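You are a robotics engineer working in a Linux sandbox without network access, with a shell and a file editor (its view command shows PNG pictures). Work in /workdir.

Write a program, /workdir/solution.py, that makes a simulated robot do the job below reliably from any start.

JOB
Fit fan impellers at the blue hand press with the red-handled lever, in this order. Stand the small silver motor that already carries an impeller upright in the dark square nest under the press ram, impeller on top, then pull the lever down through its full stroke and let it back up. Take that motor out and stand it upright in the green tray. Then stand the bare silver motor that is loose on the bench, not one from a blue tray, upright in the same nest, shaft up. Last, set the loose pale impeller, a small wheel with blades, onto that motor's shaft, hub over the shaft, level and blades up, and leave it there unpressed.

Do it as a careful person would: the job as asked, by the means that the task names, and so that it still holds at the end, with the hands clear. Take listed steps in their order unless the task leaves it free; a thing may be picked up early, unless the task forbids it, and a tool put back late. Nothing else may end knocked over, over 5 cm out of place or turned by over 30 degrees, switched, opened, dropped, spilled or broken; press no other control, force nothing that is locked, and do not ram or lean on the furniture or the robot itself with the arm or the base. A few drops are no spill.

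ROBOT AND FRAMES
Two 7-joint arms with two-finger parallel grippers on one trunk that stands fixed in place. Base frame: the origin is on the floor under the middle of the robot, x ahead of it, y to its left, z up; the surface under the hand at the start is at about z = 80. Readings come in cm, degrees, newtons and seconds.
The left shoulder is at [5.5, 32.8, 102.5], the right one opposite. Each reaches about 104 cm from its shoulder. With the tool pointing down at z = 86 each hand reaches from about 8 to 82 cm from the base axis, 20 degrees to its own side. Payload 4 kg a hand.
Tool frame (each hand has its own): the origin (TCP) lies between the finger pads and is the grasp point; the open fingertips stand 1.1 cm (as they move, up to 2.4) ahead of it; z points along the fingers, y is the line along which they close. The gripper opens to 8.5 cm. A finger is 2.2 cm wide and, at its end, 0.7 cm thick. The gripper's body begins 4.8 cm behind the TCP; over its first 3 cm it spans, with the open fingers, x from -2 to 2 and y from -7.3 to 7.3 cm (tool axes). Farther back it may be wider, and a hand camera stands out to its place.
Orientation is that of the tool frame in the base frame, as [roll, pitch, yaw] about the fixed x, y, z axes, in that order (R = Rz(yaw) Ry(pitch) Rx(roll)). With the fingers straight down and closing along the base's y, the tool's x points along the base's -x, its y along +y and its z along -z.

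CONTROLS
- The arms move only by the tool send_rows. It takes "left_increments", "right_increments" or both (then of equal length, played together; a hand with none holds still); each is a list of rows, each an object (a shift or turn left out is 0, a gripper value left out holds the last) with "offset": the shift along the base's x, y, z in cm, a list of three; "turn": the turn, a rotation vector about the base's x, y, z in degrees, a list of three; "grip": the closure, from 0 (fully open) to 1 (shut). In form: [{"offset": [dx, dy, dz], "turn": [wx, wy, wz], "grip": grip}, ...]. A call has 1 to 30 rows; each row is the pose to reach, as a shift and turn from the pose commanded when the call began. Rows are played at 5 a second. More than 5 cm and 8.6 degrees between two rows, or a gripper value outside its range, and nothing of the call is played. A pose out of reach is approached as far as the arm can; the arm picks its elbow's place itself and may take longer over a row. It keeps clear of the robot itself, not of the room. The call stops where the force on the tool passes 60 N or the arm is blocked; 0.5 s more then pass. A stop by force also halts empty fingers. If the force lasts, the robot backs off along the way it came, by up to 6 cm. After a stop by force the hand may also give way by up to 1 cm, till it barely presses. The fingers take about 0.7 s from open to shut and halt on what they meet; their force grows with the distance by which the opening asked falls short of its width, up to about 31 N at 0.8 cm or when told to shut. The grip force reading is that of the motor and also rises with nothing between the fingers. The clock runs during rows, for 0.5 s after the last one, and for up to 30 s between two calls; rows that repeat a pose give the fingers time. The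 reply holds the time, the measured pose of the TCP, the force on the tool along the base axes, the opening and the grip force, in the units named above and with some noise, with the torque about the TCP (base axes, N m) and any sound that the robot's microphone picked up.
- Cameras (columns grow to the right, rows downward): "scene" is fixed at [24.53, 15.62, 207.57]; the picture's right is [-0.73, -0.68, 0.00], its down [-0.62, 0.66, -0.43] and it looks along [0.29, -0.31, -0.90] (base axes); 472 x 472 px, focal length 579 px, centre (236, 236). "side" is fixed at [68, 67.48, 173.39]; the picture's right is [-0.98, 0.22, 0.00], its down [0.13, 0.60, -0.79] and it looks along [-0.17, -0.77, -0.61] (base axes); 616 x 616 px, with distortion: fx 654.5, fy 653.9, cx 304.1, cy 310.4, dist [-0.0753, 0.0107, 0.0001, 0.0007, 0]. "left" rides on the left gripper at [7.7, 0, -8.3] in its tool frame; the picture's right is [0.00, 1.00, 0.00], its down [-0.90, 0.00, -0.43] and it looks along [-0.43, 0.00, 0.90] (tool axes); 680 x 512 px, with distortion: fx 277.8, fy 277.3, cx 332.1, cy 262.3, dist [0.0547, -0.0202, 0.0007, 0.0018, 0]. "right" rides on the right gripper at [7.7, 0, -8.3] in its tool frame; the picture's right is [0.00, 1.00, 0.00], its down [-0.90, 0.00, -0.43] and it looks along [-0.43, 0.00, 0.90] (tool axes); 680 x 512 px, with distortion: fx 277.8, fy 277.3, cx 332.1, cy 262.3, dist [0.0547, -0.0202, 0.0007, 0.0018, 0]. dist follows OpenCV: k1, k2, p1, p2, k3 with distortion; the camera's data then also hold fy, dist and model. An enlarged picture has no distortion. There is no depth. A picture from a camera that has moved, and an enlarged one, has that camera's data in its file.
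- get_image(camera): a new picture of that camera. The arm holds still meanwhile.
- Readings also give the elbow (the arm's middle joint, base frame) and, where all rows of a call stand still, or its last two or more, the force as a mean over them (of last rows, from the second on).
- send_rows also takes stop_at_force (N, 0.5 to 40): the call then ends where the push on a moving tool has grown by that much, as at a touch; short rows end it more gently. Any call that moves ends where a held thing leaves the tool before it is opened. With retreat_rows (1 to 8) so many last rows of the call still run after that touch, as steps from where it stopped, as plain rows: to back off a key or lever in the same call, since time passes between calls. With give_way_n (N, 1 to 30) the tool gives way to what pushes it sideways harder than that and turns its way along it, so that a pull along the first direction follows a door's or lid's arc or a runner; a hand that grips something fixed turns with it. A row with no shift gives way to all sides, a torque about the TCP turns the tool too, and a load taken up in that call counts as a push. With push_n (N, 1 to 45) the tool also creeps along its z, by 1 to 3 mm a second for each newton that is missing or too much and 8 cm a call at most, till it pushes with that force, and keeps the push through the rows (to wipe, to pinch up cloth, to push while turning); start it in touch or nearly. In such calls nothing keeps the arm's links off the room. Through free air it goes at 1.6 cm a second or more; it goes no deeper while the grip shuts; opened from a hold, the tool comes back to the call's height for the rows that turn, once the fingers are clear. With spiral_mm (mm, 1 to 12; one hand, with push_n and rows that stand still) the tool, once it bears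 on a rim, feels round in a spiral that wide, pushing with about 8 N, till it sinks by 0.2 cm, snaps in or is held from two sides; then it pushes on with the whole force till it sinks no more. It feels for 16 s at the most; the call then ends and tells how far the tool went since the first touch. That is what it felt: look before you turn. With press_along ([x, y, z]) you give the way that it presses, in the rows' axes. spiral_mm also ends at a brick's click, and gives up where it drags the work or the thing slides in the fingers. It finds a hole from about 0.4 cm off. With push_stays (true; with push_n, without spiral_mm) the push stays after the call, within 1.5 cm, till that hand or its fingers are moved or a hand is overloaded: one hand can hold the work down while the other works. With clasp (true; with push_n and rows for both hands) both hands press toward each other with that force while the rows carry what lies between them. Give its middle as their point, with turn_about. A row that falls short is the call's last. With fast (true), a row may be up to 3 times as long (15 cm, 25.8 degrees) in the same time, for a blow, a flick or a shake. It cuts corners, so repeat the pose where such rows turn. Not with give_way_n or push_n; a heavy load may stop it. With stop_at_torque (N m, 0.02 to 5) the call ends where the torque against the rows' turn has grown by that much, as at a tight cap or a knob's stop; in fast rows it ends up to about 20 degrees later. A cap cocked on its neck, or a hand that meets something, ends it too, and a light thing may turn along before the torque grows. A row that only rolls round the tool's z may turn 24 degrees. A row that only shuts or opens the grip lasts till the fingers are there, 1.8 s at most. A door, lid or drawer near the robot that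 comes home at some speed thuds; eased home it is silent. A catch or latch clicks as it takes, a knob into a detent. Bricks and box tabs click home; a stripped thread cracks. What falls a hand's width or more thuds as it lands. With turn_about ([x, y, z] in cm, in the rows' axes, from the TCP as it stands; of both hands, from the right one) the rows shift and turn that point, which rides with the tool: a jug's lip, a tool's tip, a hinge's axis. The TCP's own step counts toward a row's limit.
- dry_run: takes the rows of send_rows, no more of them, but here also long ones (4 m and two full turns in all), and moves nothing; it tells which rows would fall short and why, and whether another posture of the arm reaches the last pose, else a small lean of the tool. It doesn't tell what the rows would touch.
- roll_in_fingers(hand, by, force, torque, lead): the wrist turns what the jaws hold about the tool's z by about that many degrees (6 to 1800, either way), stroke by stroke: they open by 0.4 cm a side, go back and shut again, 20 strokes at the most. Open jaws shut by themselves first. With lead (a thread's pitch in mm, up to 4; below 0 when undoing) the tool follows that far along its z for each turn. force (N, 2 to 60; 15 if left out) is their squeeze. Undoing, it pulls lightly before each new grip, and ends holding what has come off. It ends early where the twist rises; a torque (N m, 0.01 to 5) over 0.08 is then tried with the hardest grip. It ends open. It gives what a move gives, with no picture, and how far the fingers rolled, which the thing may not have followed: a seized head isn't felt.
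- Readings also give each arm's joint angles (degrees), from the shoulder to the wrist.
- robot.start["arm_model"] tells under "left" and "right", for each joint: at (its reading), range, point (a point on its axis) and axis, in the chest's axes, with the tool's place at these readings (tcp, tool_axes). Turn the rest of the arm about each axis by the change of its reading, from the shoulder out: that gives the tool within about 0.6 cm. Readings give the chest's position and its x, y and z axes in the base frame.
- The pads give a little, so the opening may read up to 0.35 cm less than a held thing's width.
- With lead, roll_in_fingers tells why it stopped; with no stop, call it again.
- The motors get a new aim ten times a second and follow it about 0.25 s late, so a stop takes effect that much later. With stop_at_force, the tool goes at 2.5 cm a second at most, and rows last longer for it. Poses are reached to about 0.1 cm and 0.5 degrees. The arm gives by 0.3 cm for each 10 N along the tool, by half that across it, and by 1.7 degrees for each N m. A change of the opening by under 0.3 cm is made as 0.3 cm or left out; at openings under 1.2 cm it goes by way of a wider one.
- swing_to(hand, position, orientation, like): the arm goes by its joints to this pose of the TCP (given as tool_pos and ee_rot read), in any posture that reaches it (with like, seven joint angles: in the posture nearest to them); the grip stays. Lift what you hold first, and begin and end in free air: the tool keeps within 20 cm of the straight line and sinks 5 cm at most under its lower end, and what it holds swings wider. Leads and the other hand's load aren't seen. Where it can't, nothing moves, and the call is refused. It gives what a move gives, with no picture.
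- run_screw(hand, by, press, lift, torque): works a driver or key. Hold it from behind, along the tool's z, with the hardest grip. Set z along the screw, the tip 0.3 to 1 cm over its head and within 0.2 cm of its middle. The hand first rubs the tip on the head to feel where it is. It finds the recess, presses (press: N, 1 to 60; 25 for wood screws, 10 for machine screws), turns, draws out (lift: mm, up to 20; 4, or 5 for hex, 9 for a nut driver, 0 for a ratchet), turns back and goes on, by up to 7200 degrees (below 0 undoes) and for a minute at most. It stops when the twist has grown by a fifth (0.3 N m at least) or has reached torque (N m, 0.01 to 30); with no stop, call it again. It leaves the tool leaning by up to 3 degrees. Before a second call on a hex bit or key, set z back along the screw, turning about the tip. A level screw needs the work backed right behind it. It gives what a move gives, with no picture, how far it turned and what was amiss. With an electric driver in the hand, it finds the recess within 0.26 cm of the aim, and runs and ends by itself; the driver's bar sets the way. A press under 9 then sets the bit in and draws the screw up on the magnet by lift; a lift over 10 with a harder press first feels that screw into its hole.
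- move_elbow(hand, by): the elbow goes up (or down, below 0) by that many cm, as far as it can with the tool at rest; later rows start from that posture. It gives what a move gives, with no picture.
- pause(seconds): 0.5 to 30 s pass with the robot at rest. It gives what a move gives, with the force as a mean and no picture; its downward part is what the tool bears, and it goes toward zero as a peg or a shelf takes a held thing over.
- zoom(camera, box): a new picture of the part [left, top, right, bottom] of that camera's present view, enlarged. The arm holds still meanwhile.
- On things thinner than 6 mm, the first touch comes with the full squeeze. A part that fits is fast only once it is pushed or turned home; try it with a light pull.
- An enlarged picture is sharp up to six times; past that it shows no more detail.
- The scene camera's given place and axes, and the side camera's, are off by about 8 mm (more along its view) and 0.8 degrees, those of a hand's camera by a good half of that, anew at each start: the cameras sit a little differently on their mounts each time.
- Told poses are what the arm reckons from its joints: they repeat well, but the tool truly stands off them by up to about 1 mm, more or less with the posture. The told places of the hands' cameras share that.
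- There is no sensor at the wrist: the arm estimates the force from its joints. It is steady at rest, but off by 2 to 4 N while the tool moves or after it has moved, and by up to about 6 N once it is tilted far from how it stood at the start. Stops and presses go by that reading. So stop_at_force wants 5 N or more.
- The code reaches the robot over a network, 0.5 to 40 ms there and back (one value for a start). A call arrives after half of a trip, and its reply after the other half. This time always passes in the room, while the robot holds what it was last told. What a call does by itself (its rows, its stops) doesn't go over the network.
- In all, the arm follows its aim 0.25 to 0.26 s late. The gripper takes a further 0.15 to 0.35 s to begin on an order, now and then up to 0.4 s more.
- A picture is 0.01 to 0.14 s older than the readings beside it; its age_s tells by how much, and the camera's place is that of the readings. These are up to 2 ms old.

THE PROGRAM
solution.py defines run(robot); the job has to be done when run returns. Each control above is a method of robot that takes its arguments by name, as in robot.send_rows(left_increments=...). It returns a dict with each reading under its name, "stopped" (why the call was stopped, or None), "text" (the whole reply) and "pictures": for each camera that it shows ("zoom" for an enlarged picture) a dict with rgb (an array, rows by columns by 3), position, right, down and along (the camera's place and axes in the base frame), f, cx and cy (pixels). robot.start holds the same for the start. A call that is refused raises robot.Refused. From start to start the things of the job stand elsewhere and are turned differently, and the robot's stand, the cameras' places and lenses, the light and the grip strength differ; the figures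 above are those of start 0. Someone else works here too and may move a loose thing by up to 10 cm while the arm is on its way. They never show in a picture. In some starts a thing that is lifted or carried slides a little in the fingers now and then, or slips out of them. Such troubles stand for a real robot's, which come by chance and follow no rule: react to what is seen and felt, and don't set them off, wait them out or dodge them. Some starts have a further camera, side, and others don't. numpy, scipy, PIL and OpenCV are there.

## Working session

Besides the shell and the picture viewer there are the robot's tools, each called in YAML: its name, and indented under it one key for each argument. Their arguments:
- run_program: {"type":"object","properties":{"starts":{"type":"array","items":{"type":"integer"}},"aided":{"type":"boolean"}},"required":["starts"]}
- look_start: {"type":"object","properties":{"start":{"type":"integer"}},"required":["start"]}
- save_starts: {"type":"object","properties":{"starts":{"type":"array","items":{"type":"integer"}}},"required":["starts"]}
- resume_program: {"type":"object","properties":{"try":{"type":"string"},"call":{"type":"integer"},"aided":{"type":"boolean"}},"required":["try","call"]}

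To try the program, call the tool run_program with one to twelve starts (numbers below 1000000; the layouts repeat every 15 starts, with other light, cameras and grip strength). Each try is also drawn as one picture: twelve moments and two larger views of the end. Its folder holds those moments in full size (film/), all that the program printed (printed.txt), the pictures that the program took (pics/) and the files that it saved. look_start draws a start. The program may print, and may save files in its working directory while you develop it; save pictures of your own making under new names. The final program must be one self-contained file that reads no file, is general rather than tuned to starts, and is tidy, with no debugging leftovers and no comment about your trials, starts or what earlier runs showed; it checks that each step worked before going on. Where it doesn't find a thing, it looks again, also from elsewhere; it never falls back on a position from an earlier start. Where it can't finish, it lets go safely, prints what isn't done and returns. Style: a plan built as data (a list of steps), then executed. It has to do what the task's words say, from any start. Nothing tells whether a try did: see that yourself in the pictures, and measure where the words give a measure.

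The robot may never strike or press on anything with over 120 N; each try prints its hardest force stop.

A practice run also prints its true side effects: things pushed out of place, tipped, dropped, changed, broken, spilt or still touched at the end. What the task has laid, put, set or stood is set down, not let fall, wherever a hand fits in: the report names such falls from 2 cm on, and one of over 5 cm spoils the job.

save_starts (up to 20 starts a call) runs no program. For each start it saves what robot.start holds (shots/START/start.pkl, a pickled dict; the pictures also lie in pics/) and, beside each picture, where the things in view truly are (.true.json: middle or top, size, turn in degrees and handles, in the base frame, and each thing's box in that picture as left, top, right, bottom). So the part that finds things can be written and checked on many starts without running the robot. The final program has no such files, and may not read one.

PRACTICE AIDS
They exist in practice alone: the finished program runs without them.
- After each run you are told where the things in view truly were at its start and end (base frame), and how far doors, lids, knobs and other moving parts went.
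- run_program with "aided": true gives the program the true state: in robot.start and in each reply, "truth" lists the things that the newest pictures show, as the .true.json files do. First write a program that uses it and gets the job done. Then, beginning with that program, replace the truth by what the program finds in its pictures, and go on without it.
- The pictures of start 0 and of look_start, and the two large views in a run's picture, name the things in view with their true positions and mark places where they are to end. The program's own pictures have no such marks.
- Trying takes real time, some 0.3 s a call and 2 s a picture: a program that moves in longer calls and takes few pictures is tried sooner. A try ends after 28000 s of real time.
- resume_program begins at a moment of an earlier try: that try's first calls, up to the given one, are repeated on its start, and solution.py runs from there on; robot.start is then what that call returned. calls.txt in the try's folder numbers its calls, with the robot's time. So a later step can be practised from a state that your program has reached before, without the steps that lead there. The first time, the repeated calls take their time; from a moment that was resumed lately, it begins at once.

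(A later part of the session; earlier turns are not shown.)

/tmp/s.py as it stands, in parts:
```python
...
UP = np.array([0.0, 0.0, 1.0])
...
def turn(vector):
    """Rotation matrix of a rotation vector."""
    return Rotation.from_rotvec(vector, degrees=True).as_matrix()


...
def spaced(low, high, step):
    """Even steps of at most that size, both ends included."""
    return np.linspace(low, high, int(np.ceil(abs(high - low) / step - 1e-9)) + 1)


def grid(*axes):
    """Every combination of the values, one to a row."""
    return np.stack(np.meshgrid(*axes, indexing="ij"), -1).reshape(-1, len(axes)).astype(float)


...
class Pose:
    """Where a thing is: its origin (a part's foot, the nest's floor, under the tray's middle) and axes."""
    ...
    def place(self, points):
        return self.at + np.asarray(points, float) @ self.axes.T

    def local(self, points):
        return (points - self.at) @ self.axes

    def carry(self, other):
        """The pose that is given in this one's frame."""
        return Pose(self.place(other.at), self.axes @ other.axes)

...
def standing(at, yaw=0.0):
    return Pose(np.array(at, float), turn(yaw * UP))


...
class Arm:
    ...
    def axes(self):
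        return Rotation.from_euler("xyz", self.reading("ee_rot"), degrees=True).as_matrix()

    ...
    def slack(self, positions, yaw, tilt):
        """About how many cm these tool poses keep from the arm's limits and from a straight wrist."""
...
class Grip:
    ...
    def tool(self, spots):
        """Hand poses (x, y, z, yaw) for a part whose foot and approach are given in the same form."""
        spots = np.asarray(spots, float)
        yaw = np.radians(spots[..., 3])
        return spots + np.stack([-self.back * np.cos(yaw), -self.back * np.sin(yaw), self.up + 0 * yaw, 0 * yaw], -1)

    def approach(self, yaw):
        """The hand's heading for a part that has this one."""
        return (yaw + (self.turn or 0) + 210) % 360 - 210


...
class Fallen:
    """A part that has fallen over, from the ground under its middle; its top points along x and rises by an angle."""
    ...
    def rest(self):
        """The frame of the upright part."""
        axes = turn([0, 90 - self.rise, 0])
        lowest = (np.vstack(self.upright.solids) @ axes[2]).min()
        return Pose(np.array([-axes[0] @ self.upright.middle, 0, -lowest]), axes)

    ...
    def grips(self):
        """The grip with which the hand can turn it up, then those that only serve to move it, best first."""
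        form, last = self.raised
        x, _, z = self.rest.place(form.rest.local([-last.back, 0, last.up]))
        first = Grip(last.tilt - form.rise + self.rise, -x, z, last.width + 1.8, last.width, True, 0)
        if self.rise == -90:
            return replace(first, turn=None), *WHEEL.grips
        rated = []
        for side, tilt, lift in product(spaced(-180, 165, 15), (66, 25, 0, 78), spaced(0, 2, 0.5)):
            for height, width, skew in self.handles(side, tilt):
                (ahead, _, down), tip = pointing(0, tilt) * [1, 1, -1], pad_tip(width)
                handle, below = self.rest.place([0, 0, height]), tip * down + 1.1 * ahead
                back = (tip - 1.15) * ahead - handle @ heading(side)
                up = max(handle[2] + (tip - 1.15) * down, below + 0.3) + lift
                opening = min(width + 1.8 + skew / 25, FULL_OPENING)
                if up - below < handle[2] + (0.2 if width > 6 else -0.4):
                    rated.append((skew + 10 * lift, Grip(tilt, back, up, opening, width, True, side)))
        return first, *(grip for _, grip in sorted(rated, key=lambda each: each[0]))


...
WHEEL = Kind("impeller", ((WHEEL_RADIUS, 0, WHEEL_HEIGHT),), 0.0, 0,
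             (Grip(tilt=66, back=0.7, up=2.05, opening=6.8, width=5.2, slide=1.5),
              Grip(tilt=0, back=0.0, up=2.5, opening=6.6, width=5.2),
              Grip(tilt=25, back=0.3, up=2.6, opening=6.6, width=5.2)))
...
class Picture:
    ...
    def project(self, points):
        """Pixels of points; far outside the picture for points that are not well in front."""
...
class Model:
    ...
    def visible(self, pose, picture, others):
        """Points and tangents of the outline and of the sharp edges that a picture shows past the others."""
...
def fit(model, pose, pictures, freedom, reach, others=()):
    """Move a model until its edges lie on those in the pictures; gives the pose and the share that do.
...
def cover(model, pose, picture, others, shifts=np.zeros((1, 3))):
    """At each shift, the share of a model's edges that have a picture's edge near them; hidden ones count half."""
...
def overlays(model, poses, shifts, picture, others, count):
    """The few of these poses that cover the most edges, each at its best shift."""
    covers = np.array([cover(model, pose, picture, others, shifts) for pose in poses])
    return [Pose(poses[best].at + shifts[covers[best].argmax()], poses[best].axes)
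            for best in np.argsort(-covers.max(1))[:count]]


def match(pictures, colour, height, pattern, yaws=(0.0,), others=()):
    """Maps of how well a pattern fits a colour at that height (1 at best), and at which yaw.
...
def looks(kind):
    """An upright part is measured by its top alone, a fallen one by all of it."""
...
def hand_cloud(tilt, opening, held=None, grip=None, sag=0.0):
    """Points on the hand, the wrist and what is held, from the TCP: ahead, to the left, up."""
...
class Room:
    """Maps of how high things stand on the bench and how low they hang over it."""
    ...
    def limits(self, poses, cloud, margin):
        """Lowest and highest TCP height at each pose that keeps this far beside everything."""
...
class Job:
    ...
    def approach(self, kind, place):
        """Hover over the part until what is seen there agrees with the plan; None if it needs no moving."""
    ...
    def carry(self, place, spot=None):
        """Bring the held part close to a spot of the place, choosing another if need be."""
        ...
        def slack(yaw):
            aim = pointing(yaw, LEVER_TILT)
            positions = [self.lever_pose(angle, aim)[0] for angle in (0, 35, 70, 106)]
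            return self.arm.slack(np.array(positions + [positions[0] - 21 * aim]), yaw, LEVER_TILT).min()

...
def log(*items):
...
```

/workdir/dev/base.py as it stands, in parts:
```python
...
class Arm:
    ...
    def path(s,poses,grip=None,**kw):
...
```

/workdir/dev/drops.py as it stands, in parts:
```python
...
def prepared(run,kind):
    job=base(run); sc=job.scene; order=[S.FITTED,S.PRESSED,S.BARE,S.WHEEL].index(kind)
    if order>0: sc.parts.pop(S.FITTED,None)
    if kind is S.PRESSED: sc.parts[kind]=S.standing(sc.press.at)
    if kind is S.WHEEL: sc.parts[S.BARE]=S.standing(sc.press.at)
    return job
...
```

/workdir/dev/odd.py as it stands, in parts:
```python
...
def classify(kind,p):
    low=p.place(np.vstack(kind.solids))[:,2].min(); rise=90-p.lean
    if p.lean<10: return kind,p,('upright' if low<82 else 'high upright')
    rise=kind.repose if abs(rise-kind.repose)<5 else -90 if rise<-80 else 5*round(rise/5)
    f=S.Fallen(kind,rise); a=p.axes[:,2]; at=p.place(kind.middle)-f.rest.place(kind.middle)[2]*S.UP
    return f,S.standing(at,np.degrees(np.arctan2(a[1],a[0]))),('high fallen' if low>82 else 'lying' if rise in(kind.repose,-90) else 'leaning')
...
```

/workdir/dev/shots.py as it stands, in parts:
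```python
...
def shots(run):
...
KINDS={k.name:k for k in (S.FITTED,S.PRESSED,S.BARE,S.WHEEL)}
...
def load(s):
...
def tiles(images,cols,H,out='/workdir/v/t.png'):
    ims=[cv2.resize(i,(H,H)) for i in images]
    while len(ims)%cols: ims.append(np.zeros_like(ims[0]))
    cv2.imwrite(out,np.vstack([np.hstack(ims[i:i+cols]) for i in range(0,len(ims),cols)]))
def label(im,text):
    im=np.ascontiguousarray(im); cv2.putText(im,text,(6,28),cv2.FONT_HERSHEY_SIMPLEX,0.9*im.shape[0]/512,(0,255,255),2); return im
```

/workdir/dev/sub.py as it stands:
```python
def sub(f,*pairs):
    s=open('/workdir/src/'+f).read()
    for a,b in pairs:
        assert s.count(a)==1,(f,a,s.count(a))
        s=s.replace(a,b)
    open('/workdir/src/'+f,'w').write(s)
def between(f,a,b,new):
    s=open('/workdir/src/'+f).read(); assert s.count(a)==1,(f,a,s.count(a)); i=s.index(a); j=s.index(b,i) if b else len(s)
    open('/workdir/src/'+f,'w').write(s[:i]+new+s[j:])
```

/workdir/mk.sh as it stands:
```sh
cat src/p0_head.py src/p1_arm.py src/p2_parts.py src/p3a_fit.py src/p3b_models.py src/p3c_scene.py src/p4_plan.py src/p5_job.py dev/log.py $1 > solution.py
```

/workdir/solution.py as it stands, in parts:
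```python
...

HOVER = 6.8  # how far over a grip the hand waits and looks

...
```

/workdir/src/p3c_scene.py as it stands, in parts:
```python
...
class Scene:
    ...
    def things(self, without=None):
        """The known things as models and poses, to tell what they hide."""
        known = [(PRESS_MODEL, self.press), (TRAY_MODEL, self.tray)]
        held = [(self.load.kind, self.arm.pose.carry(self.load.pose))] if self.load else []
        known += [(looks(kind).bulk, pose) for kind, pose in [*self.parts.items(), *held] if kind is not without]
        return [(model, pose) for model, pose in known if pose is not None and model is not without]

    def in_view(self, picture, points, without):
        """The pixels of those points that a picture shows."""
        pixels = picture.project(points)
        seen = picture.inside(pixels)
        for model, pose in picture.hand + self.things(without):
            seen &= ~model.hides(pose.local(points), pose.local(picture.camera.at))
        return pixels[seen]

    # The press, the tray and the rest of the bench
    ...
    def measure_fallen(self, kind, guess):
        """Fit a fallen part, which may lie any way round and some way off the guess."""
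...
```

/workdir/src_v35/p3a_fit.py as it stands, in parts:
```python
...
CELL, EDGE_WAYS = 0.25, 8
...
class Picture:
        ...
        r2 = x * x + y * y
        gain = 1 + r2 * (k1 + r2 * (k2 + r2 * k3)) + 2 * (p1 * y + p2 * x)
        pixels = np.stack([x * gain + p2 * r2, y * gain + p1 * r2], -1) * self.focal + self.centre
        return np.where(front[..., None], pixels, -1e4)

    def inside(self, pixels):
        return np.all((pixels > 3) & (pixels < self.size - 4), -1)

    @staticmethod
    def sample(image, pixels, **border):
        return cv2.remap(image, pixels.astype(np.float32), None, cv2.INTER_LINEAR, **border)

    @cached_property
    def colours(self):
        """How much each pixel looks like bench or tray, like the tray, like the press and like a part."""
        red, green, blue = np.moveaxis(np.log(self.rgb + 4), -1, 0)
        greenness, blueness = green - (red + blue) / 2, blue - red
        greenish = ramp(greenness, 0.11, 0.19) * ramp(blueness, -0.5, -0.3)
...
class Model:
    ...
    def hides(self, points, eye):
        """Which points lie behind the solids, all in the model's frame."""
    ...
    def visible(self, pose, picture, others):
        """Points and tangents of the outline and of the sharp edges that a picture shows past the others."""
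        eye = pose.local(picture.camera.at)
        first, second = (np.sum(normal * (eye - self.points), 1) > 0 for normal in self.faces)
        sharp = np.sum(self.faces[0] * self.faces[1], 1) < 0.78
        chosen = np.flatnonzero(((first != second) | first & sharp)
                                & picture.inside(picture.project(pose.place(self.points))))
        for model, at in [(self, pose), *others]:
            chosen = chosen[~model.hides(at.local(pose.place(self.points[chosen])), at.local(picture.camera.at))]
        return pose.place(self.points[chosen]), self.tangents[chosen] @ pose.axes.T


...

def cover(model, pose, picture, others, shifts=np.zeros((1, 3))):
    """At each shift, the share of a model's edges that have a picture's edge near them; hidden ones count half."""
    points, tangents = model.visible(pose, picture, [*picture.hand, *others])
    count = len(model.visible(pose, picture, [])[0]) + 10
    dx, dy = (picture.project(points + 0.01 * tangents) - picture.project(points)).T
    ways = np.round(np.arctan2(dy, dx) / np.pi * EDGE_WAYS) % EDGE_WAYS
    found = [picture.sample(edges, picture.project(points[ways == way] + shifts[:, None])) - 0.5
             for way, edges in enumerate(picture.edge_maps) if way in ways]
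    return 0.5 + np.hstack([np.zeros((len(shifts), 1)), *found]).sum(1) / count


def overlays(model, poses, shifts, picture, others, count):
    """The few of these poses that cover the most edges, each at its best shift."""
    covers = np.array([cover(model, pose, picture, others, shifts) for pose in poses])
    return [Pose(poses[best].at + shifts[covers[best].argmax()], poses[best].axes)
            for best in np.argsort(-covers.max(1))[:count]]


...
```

```bash
cd /workdir && cat > dev/odd_dbg.py <<'EOF'
import sys; sys.path.insert(0,'/workdir/dev')
from odd import *
ds=pickle.load(open('/workdir/dev/drops.pkl','rb')); tags=[classify(KINDS[d[1]],S.Pose(*d[2:]))[2] for d in ds]
sel=[d for d,t in zip(ds,tags) if t=='high fallen']; res=pickle.load(open('/workdir/v/odd.pkl','rb'))
for d,r in list(zip(sel,res)):
    if isinstance(r[2],tuple): continue
    run,name,at,R_=d; kind=KINDS[name]; job=prepared(run,kind); sc=job.scene; sc.parts.pop(kind)
    form,pose,tag=classify(kind,S.Pose(at,R_)); room=S.Room(sc); rows=[]
    for g in form.grips[1:]:
        p=g.tool(np.r_[pose.at,g.approach(pose.yaw)])[None]; cloud=S.hand_cloud(g.tilt,g.opening)
        low,high=room.limits(p,cloud,.25); sl=job.arm.slack(p[:,:3],p[:,3],g.tilt)[0]
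        rows.append((min(p[0,2]-low[0]-.25,high[0]-p[0,2]-4.7,sl),g.tilt,g.turn,g.width,round(g.up,1),'low',round(p[0,2]-low[0],1),'high',round(high[0]-p[0,2],1),'slack',round(sl,1)))
    rows.sort(key=lambda r:-r[0]); print(r[0][:5],*r[3:7],'::',*rows[0][1:])
EOF
python dev/odd_dbg.py
```

```text
motor 64 [ 2.5  1.8 -0.1] 15 14 :: 78 -45.0 2.8 2.6 low 0.5 high 7.5 slack 11.9
motor 66 [ 1.8 -4.  -0.8] -50 0 :: 78 45.0 2.8 3.4 low 0.6 high 7.2 slack 15.4
motor 66 [ 3.2  0.6 -0.7] 11 0 :: 78 -30.0 2.8 3.4 low 0.7 high 7.2 slack 11.6
bare  66 [ 4.9  2.8 -0.8] -51 0 :: 66 15.0 2.8 2.8 low -0.4 high 7.6 slack 16.3
motor 67 [ 3.4 -0.3 -0.7] 3 0 :: 78 -15.0 2.8 3.4 low 0.6 high 9.4 slack 15.4
bare  67 [2.  0.7 0.1] 7 10 :: 78 -45.0 2.8 2.5 low 0.6 high 7.5 slack 18.5
motor 70 [ 2.1  1.8 -0.2] 17 14 :: 78 -45.0 2.8 2.6 low 0.4 high 7.6 slack 11.3
motor 70 [ 2.2  0.4 -0.2] -1 14 :: 78 -45.0 2.8 2.6 low 0.4 high 7.8 slack 16.4
motor 71 [ 2.6 -1.7 -0.1] -13 14 :: 78 45.0 2.8 2.6 low 0.5 high 7.5 slack 11.8
bare  71 [ 1.6 -1.8  0. ] -34 10 :: 78 60.0 5.6 2.5 low 0.8 high 7.5 slack 15.4
bare  71 [2.1 0.6 0.1] 12 10 :: 78 -45.0 2.8 2.5 low 0.6 high 7.5 slack 12.6
motor 73 [ 2.1  1.4 -0.2] 8 14 :: 78 -45.0 2.8 2.6 low 0.4 high 7.8 slack 20.3
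bare  73 [ 1.6  1.4 -0. ] 8 10 :: 78 -60.0 5.6 2.5 low 0.7 high 8.0 slack 13.6
motor 75 [ 2.1 -1.6 -0.2] -10 14 :: 78 45.0 2.8 2.6 low 0.4 high 7.9 slack 6.9
motor 76 [ 2.4 -2.  -0.1] -25 14 :: 78 45.0 2.8 2.6 low 0.5 high 7.6 slack 17.6
bare  76 [2.1 1.5 0.1] 18 10 :: 78 -45.0 2.8 2.5 low 0.6 high 7.5 slack 11.3
press 89 [ 5.6  4.6 -0.8] 75 16 :: 78 -135.0 5.2 3.3 low 2.0 high 12.9 slack 1.6
bare  89 [ 1.4 -1.4 -0. ] -38 10 :: 78 60.0 5.6 2.5 low 0.7 high 12.4 slack 9.7
impel 89 [-5.4  0.8 -1.3] -180 75 :: 66 135.0 5.2 2.1 low 0.0 high 14.5 slack 17.6
```

```bash
cd /workdir && python - <<'EOF'
import sys; sys.path.insert(0,'dev')
from sub import *
sub('p2_parts.py',('(66, 25, 0, 78)','(66, 25, 0, 71, 75)'))
EOF
sh mk.sh; for h in 6.8 5.5; do sed "s/^HOVER = 6.8/HOVER = $h/" solution.py > /tmp/s.py; cp solution.py /tmp/keep.py; cp /tmp/s.py solution.py; echo HOVER $h; python dev/odd.py "high fallen" 1 | tail -n +2 | cut -c1-600; cp /tmp/keep.py solution.py; done
```

```text
HOVER 6.8
('bare motor', 'high fallen') 33 / 34 max t 1.1 [((1, 66), 20), ((1, 71), 13)]
      66 [ 4.9  2.8 -0.8] y-51 r0
('impeller', 'high fallen') 18 / 19 max t 0.7 [((1, 66), 18)]
      89 [-5.4  0.8 -1.3] y-180 r75
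('motor with the loose impeller', 'high fallen') 42 / 49 max t 5.8 [((1, 66), 27), ((1, 71), 12), ((1, 75), 3)]
      64 [ 2.5  1.8 -0.1] y15 r14 |  66 [ 1.8 -4.  -0.8] y-50 r0 |  66 [ 3.2  0.6 -0.7] y11 r0 |  67 [ 3.4 -0.3 -0.7] y3 r0 |  71 [ 2.6 -1.7 -0.1] y-13 r14 |  76 [ 2.4 -2.  -0.1] y-25 r14 |  76 [ 0.5 -4.2 -0.8] y-73 r0
('pressed motor', 'high fallen') 8 / 11 max t 12.7 [((1, 71), 3), ((1, 75), 2), ((1, 66), 2), ((1, 25), 1)]
     noglide 69 [ 2.  -0.3 -0.4] y-1 r10 |  72 [ 2.5 -1.9 -0.1] y-22 r16 |  89 [ 5.6  4.6 -0.8] y75 r16
HOVER 5.5
('bare motor', 'high fallen') 33 / 34 max t 1.0 [((1, 66), 20), ((1, 71), 13)]
      66 [ 4.9  2.8 -0.8] y-51 r0
('impeller', 'high fallen') 18 / 19 max t 0.6 [((1, 66), 18)]
      89 [-5.4  0.8 -1.3] y-180 r75
('motor with the loose impeller', 'high fallen') 44 / 49 max t 13.6 [((1, 66), 28), ((1, 71), 14), ((1, 75), 2)]
      64 [ 2.5  1.8 -0.1] y15 r14 |  66 [ 3.2  0.6 -0.7] y11 r0 |  67 [ 3.4 -0.3 -0.7] y3 r0 |  71 [ 2.6 -1.7 -0.1] y-13 r14 |  76 [ 2.4 -2.  -0.1] y-25 r14
('pressed motor', 'high fallen') 10 / 11 max t 25.2 [((1, 71), 4), ((1, 66), 4), ((1, 75), 1), ((1, 25), 1)]
      89 [ 5.6  4.6 -0.8] y75 r16
```

```bash
cd /workdir && cat > /tmp/e2.py <<'EOF'
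import sys; sys.path.insert(0,'/workdir/dev')
from sub import *
between('p3c_scene.py','    def measure_fallen(self','    def above_ground','''    def measure_fallen(self, kind, guess):
        """Fit a fallen part, which may lie or lean any way round and some way off the guess; gives its form too."""
        part, look, others = kind.upright, looks(kind), self.things()
        middle = guess.place(look.height * UP)
        picture = self.picture(middle, 7.0)
        if picture is None:
            return kind, None, 0.0
        pose, share, shifts = guess.carry(kind.rest), 0.0, grid(spaced(-3, 3, 0.2), spaced(-3, 3, 0.2), [0])
        for rises in ([part.repose], spaced(-90 if part is WHEEL else -30, 75, 15)):
            turns = [turn(yaw * UP) @ Fallen(part, rise).rest.axes for rise in rises for yaw in spaced(0, 350, 10)]
            starts = overlays(look.model, [Pose(middle - axes @ part.middle, axes) for axes in turns],
                              shifts, picture, others, 8 + len(rises))
            poses = [fit(look.model, start.carry(standing([0, 0, 0], spin)), [picture], [0.6, 0.6, 0.6, 8, 8, 10], 0.6, others)[0]
                     for start in [pose, *starts] for spin in look.spins]
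            pose, share = max([(pose, cover(look.model, pose, picture, others)[0]) for pose in poses], key=share_of)
            if share > look.good:
                break
        rise, (x, y, _) = 90 - pose.lean, pose.axes[:, 2]
        usual = [each for each in (part.repose, -90, 90, kind.rise) if abs(each - rise) < 6 + 4 * (abs(each) == 90)]
        form = Fallen(part, usual[0] if usual else 5 * round(rise / 5))
        at = pose.place(part.middle) - looks(form).height * UP
        log(form.name, round(share, 2), at, np.degrees(np.arctan2(y, x)), rise)
        return form, standing(at, np.degrees(np.arctan2(y, x))), (share / look.good) ** 2

''')
EOF
python /tmp/e2.py; sh mk.sh; cat > dev/fallen_all.py <<'EOF'
import sys,re,time,glob; sys.path.insert(0,'/workdir/dev')
from shots import *
from multiprocessing import Pool
def cases(runs):
    for r in runs:
        run=r.split('/')[-1]; ss=[s for s in shots(run) if s['args'] and len(s['args'])>1 and s['args'][1]==7.0]; seen=set()
        for l in open(r+'/log.txt'):
            m=re.match(r'(\d+) (no fit )?((?:fallen|overturned) [a-z ]+?) ([\d.]+ )?\[(.*)\]',l)
            if m:
                c=[s for s in ss if abs(s['time']-int(m[1]))<0.51] or [s for s in ss if abs(s['time']-int(m[1]))<1.01]
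                key=c and (tuple(c[0]['camera'][0].round(0)),tuple(c[0]['args'][0].round(0)))
                if c and key not in seen: seen.add(key); yield run,int(m[1]),m[3],m[4],c[0]
def one(c):
    run,t,name,old,s=c; kind=KINDS[name]; pic,sc,d=load(s); at=s['args'][0]-S.looks(kind).height*S.UP; t0=time.time()
    form,pose,r=sc.measure_fallen(kind,S.standing(at)); cov=r**.5*S.looks(kind).good
    im=d['rgb'][...,::-1].copy(); look=S.looks(form)
    for u,v in pic.project(look.model.visible(pose.carry(look.seat),pic,[])[0]): cv2.circle(im,(int(u),int(v)),1,(0,0,255),-1)
    return cov,f"{run[-2:]} {t} {cov:.2f} r{form.rise} {pose.at.round(1)} y{pose.yaw:.0f} {time.time()-t0:.0f}s",old,cv2.resize(label(im,f"{run[-2:]} {t} {name[7]} {cov:.2f} r{form.rise}"),(300,300))
if __name__=='__main__':
    cs=list(cases(sorted(sum((glob.glob(f'/workdir/runs/{p}*') for p in sys.argv[1:]),[])))); print(len(cs))
    res=Pool(2).map(one,cs,chunksize=1); pickle.dump(res,open('/workdir/v/fa.pkl','wb'))
    for r in res: print(r[1],r[2])
    tiles([r[3] for r in res][:30],6,250)
EOF
time python dev/fallen_all.py 034
```

```text
53
75 72 0.91 r55 [60.3 -1.4 80.1] y10 28s 0.55 
75 78 0.90 r50 [60.3 -1.4 80.1] y10 26s 0.51 
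75 85 0.49 r55 [74.  23.8 79.1] y-2 26s 0.34 
75 109 0.89 r55 [60.2 -1.1 80.2] y10 25s 0.55 
75 116 0.90 r55 [60.2 -1.1 80.2] y10 27s 0.59 
75 123 0.41 r14 [ 79.8 -21.2  80.9] y-28 26s 0.40 
75 136 0.90 r50 [60.2 -1.4 80.4] y10 25s 0.55 
75 143 0.90 r55 [60.2 -1.4 80.4] y10 29s 0.55 
75 150 0.56 r-35 [ 78.5 -24.5  77.8] y90 26s 0.30 
75 163 0.88 r55 [60.2 -1.7 80.4] y10 27s 0.58 
75 170 0.88 r55 [60.2 -1.7 80.4] y10 23s 0.53 
75 175 0.57 r0 [ 71.6 -61.8  79.4] y37 24s 0.43 
75 188 0.89 r55 [60.1 -1.6 80.5] y10 24s 0.55 
75 194 0.41 r0 [ 82.2 -30.5  79.2] y71 18s 0.33 
75 200 0.52 r0 [95.4  1.6 78.8] y106 16s 0.47 
75 210 0.91 r55 [60.1 -1.3 80.4] y10 23s 0.57 
75 218 0.90 r55 [60.1 -1.3 80.4] y10 23s 0.52 
75 225 0.38 r-35 [ 79.5 -24.2  78. ] y96 24s 0.27 
75 236 0.89 r55 [60.3 -1.2 80. ] y10 21s 0.51 
75 243 0.90 r55 [60.  -0.9 80.3] y10 25s 0.55 
75 275 0.89 r55 [60.2 -1.2 80.2] y10 23s 0.55 
75 281 0.90 r55 [60.2 -1.1 80.3] y10 24s 0.59 
75 288 0.40 r14 [ 79.3 -20.5  81.5] y-27 24s 0.38 
75 400 0.89 r55 [60.3 -1.3 79.9] y10 22s 0.47 
75 404 0.89 r55 [60.3 -1.3 79.9] y10 24s 0.51 
75 415 0.89 r55 [60.2 -1.1 80.2] y10 21s 0.55 
75 419 0.90 r55 [60.2 -1.1 80.3] y10 25s 0.61 
75 452 0.89 r55 [60.2 -1.7 80.4] y10 24s 0.57 
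75 477 0.89 r55 [60.1 -1.6 80.4] y10 22s 0.53 
75 494 0.57 r-35 [ 67.6 -34.8  76.1] y180 23s 0.35 
75 532 0.89 r55 [60.2 -1.2 80.2] y10 21s 0.55 
75 559 0.59 r-30 [74.2 25.1 78.5] y-90 22s 0.31 
75 652 0.89 r55 [60.2 -1.1 80.2] y10 20s 0.54 
75 710 0.91 r55 [60.2 -1.4 80.4] y10 23s 0.56 
75 776 0.90 r55 [60.1 -1.3 80.4] y10 23s 0.56 
75 789 0.37 r-35 [ 77.8 -24.6  77.8] y95 24s 0.27 
75 953 0.90 r55 [60.  -0.9 80.3] y10 23s 0.56 
77 95 0.90 r0 [71.   3.2 83.3] y1 3s 0.90 
79 95 0.85 r0 [70.  12.1 83.2] y38 4s 0.85 
81 95 0.86 r0 [69.9 12.1 83. ] y33 3s 0.86 
83 100 0.78 r0 [77.9  4.2 83.6] y-90 19s 0.61 
83 106 0.61 r50 [87.8 31.1 79. ] y1 21s 0.39 
83 114 0.46 r60 [ 95.8 -16.7  79.3] y5 20s 0.37 
83 138 0.89 r0 [77.9  4.2 83.6] y-91 21s 0.59 
83 145 0.69 r-5 [80.3  2.6 81.4] y-87 18s 0.66 
83 151 0.55 r-40 [ 75.2 -21.9  78.3] y-180 23s 0.34 
83 162 0.87 r-5 [77.8  4.  83.1] y-89 21s 0.53 
83 169 0.56 r0 [80.4 30.1 79.1] y129 21s 0.40 
83 175 0.56 r-25 [ 77.6 -18.1  78.3] y90 22s 0.33 
83 186 0.89 r0 [77.8  3.9 83.3] y-90 22s 0.68 
83 194 0.62 r0 [ 64.  -73.   80.1] y24 23s 0.50 
83 201 0.55 r0 [ 83.3 -51.6  78.8] y-128 22s 0.36 
88 96 0.85 r0 [80.4 13.4 83. ] y-43 4s 0.85 
real	9m32.100s
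user	18m21.808s
sys	0m27.523s
```

View /workdir/v/t.png

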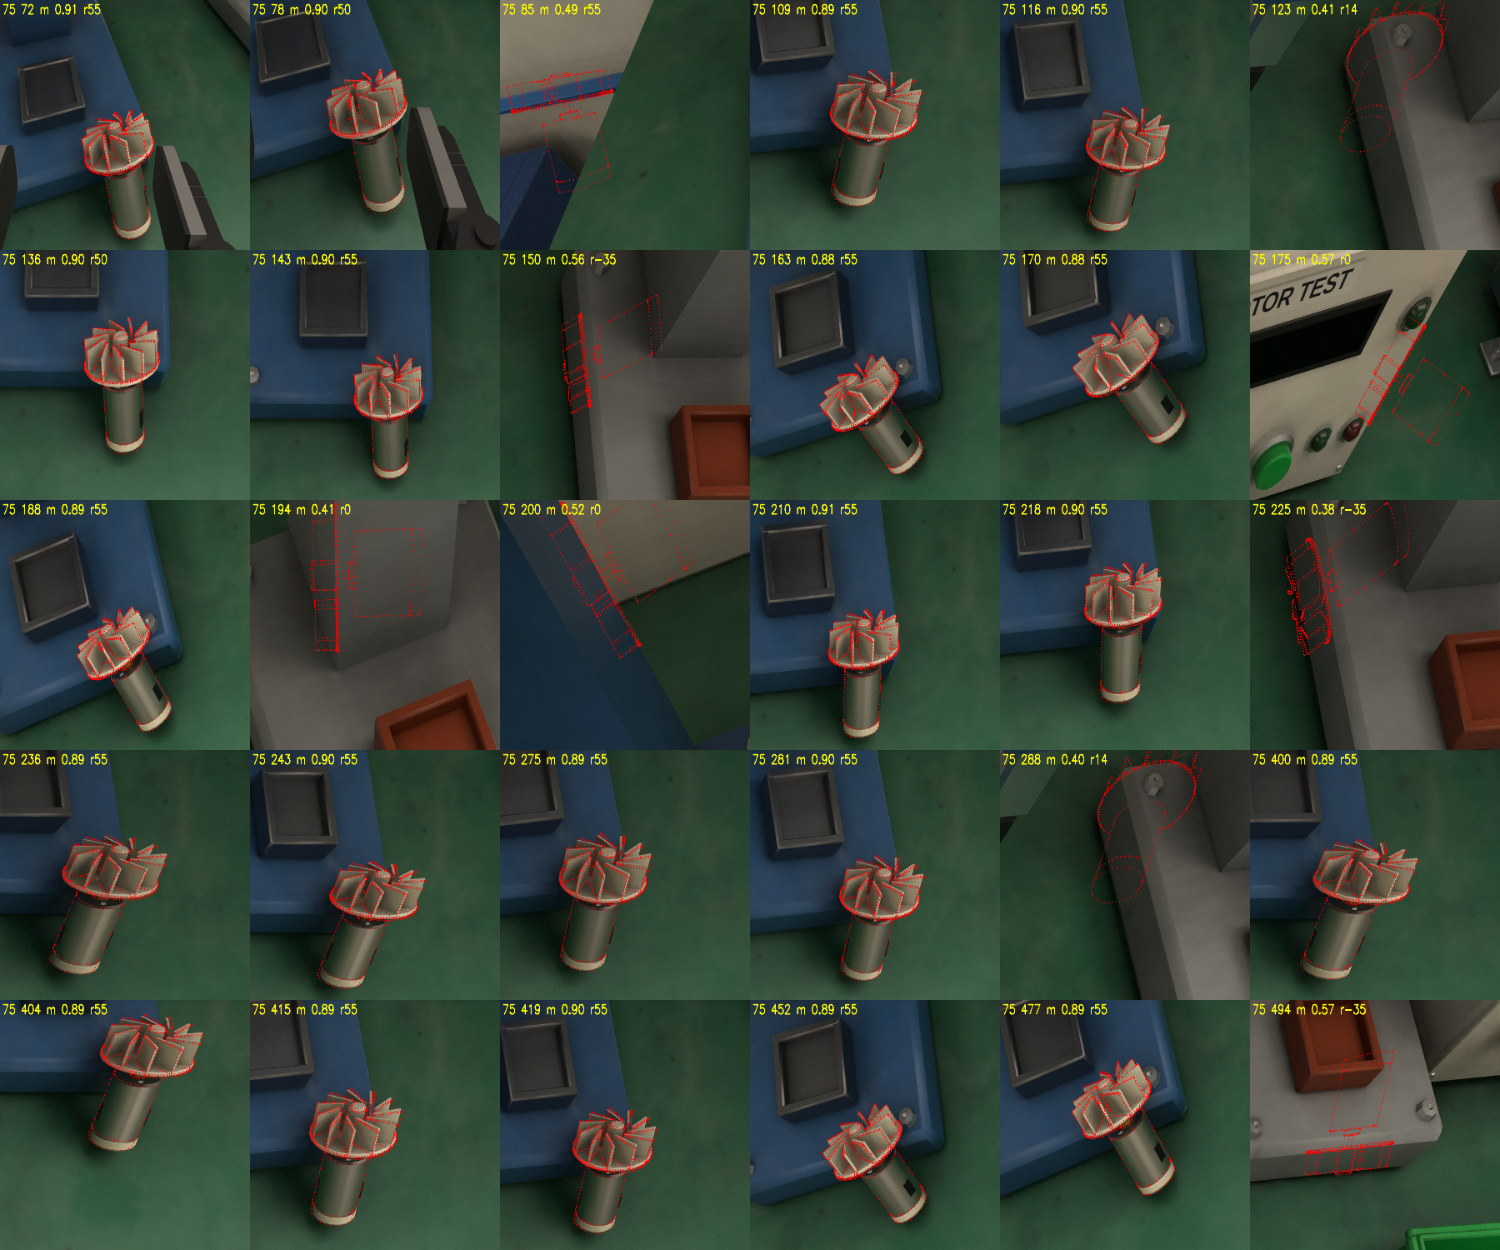

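```bash
cd /workdir && cat > /tmp/e3.py <<'EOF'
import sys; sys.path.insert(0,'/workdir/dev')
from sub import *
between('p3a_fit.py','def cover(model','def overlays','''def cover(model, pose, picture, others, shifts=np.zeros((1, 3))):
    """At each shift, the share of a model's edges that have a picture's edge near them; hidden ones count half."""
    points, tangents = model.visible(pose, picture, [])
    pixels = picture.project(points)
    dx, dy = (picture.project(points + 0.01 * tangents) - pixels).T
    ways = np.round(np.arctan2(dy, dx) / np.pi * EDGE_WAYS) % EDGE_WAYS
    _, apart = np.unique(np.column_stack([pixels // 9, ways]), axis=0, return_index=True)
    seen = apart[picture.shows(points[apart], [*picture.hand, *others])]
    found = [picture.sample(edges, picture.project(points[seen[ways[seen] == way]] + shifts[:, None])) - 0.5
             for way, edges in enumerate(picture.edge_maps) if way in ways[seen]]
    return 0.5 + np.hstack([np.zeros((len(shifts), 1)), *found]).sum(1) / (len(apart) + 10)


''')
sub('p3a_fit.py',('''    @staticmethod
    def sample(''','''    def shows(self, points, things):
        """Which points are in the picture and behind none of these things, each a model and its pose."""
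        seen = self.inside(self.project(points))
        for model, pose in things:
            seen[seen] = ~model.hides(pose.local(points[seen]), pose.local(self.camera.at))
        return seen

    @staticmethod
    def sample('''),
('''        chosen = np.flatnonzero(((first != second) | first & sharp)
                                & picture.inside(picture.project(pose.place(self.points))))
        for model, at in [(self, pose), *others]:
            chosen = chosen[~model.hides(at.local(pose.place(self.points[chosen])), at.local(picture.camera.at))]
''','''        chosen = np.flatnonzero((first != second) | first & sharp)
        chosen = chosen[picture.shows(pose.place(self.points[chosen]), [(self, pose), *others])]
'''))
sub('p3c_scene.py',('''        pixels = picture.project(points)
        seen = picture.inside(pixels)
        for model, pose in picture.hand + self.things(without):
            seen &= ~model.hides(pose.local(points), pose.local(picture.camera.at))
        return pixels[seen]
''','''        return picture.project(points[picture.shows(points, picture.hand + self.things(without))])
'''))
EOF
python /tmp/e3.py; sh mk.sh; cat > /tmp/prof.py <<'EOF'
import sys; sys.path.insert(0,'/workdir/dev')
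from fallen_all import *
import cProfile,pstats
cs=list(cases(['/workdir/runs/034_start75'])); 
print(load(cs[0][-1])[0].size)
cProfile.run('print(one(cs[0])[1])','/tmp/p'); pstats.Stats('/tmp/p').sort_stats('cumtime').print_stats(14)
EOF
python /tmp/prof.py | cut -c1-150; env | grep -i "thread\|omp"; nproc
```

```text
[680 513]
75 72 0.88 r50 [60.3 -1.4 80.1] y10 12s
Wed Dec 30 02:31:53 2026    /tmp/p

         1084034 function calls (1084028 primitive calls) in 12.376 seconds

   Ordered by: cumulative time
   List reduced from 305 to 14 due to restriction <14>

   ncalls  tottime  percall  cumtime  percall filename:lineno(function)
        1    0.000    0.000   12.376   12.376 {built-in method builtins.exec}
        1    0.000    0.000   12.376   12.376 <string>:1(<module>)
        1    0.001    0.001   12.376   12.376 /workdir/dev/fallen_all.py:13(one)
        1    0.003    0.003   12.312   12.312 /workdir/solution.py:944(measure_fallen)
      432    0.890    0.002    7.692    0.018 /workdir/solution.py:633(cover)
        2    0.003    0.001    7.017    3.509 /workdir/solution.py:646(overlays)
     1297    0.059    0.000    4.936    0.004 /workdir/solution.py:485(shows)
     5185    2.127    0.000    4.697    0.001 /workdir/solution.py:569(hides)
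      108    0.265    0.002    4.596    0.043 /workdir/solution.py:589(fit)
      865    0.067    0.000    4.469    0.005 /workdir/solution.py:579(visible)
     7337    2.789    0.000    3.630    0.000 /workdir/solution.py:471(project)
   107710    3.210    0.000    3.210    0.000 {method 'reduce' of 'numpy.ufunc' objects}
    44516    0.015    0.000    1.384    0.000 {method 'max' of 'numpy.ndarray' objects}


2
```

```bash
cd /workdir && cat > /tmp/e4.py <<'EOF'
import sys; sys.path.insert(0,'/workdir/dev')
from sub import *
sub('p3c_scene.py',('''            if share > look.good:
                break
        rise,''','''            if share > look.good or not propped:
                break
        rise,'''),('''        pose, share, shifts = guess''','''        propped = any(np.linalg.norm(at.place(model.points) - middle, axis=1).min() < 6 for model, at in others)
        pose, share, shifts = guess'''))
EOF
python /tmp/e4.py; sh mk.sh; time python dev/fallen_all.py 034 033 028 > v/fa.txt; awk '{print $1,$2,$3,$4,$NF}' v/fa.txt | sort -k3 -n | tr '\n' '|'
```

```text
144    144|75 225 0.24 r14 0.27|84 225 0.25 r-10 0.28|84 238 0.25 r0 0.20|77 165 0.26 r16 None|75 559 0.27 r14 0.31|75 150 0.28 r14 0.30|75 789 0.28 r14 0.27|82 262 0.28 r0 0.28|77 355 0.31 r16 None|79 155 0.31 r16 None|83 175 0.32 r14 0.33|84 230 0.32 r0 0.37|75 236 0.33 r0 0.32|82 229 0.33 r0 0.40|82 256 0.33 r0 0.40|83 151 0.33 r14 0.34|75 224 0.34 r-5 0.34|75 241 0.34 r0 0.22|75 288 0.34 r14 0.38|75 494 0.34 r5 0.35|75 85 0.34 r5 0.34|78 361 0.34 r0 0.40|80 231 0.34 r0 0.36|80 241 0.34 r0 0.37|82 267 0.34 r0 0.36|83 114 0.35 r14 0.37|83 201 0.35 r14 0.36|75 123 0.36 r14 0.40|75 194 0.36 r14 0.33|82 273 0.36 r-90 0.97|84 242 0.36 r5 0.32|78 262 0.37 r0 0.56|80 226 0.37 r0 0.49|80 245 0.37 r0 0.37|82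 225 0.38 r0 0.38|78 273 0.39 r0 0.43|83 106 0.39 r14 0.39|83 169 0.39 r14 0.40|76 276 0.40 r0 0.43|82 219 0.40 r-10 0.44|77 159 0.41 r-25 None|78 372 0.41 r0 0.41|82 233 0.41 r0 0.39|78 238 0.42 r0 0.42|75 175 0.43 r25 0.43|75 192 0.43 r16 None|75 228 0.43 r0 0.43|75 246 0.43 r0 0.40|78 233 0.43 r0 0.41|83 194 0.44 r14 0.50|77 350 0.45 r16 None|78 225 0.45 r0 0.49|75 186 0.46 r10 None|75 200 0.47 r14 0.47|76 235 0.47 r0 0.49|76 228 0.48 r0 0.61|76 241 0.49 r0 0.50|75 233 0.50 r0 0.50|76 232 0.50 r0 0.50|78 230 0.50 r0 0.50|78 368 0.50 r-10 0.48|78 377 0.50 r0 0.50|80 236 0.50 r0 0.50|84 234 0.50 r0 0.50|76 270 0.52 r0 0.58|80 250 0.60 r-25 0.46|75 268 0.64 r0 0.70|75 274 0.65 r0 0.70|83 145 0.66 r-5 0.66|83 100 0.76 r0 0.61|75 285 0.77 r-90 0.96|76 282 0.78 r-90 0.95|77 259 0.82 r16 0.48|78 278 0.82 r-90 0.81|78 335 0.82 r-25 0.85|76 318 0.83 r-90 0.86|77 153 0.83 r16 0.42|77 183 0.83 r16 0.48|75 170 0.84 r55 0.53|76 160 0.84 r16 0.48|77 209 0.84 r16 0.50|77 232 0.84 r16 0.47|77 344 0.84 r16 0.45|81 95 0.84 r0 0.86|75 197 0.85 r16 0.52|75 477 0.85 r55 0.53|76 151 0.85 r16 0.48|79 95 0.85 r0 0.85|88 96 0.85 r0 0.85|75 163 0.86 r55 0.58|76 187 0.86 r16 0.47|77 379 0.86 r16 0.59|83 162 0.86 r-5 0.53|75 109 0.87 r55 0.55|75 116 0.87 r55 0.59|75 136 0.87 r50 0.55|75 188 0.87 r55 0.55|75 206 0.87 r16 0.55|75 218 0.87 r55 0.52|75 231 0.87 r16 0.55|75 236 0.87 r55 0.51|75 243 0.87 r55 0.55|75 275 0.87 r55 0.55|75 281 0.87 r55 0.59|75 400 0.87 r55 0.47|75 404 0.87 r55 0.51|75 415 0.87 r55 0.55|75 419 0.87 r55 0.61|75 452 0.87 r50 0.57|75 532 0.87 r55 0.55|75 652 0.87 r55 0.54|77 95 0.87 r0 0.90|78 435 0.87 r0 0.88|79 179 0.87 r35 0.65|79 214 0.87 r35 0.69|84 266 0.87 r0 0.90|75 143 0.88 r55 0.55|75 348 0.88 r0 0.89|75 710 0.88 r55 0.56|75 72 0.88 r50 0.55|75 776 0.88 r55 0.56|75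 78 0.88 r55 0.51|75 953 0.88 r55 0.56|77 273 0.88 r16 0.59|83 138 0.88 r0 0.59|83 186 0.88 r0 0.68|75 210 0.89 r55 0.57|75 257 0.89 r16 0.65|76 346 0.89 r0 0.90|78 458 0.89 r0 0.91|79 266 0.89 r16 0.67|82 345 0.89 r0 0.91|75 371 0.90 r0 0.92|76 207 0.90 r16 0.67|76 369 0.90 r0 0.92|79 238 0.90 r16 0.61|82 323 0.90 r0 0.91|84 303 0.92 r0 0.94|76 265 0.93 r-90 0.72|82 297 0.93 r-90 0.96|75 320 0.94 r-90 0.96|78 381 0.94 r-90 0.96|78 408 0.94 r-90 0.96|78 316 0.95 r-90 0.96|
real	5m45.653s
user	11m23.840s
sys	0m1.696s
```

```bash
cd /workdir && python - <<'EOF'
import sys; sys.path.insert(0,'dev')
from shots import *
res=sorted(pickle.load(open('v/fa.pkl','rb')),key=lambda r:r[0])
tiles([r[3] for r in res if 0.515<r[0]<0.825][:12],4,300)
EOF
```

```text
(no output)
```

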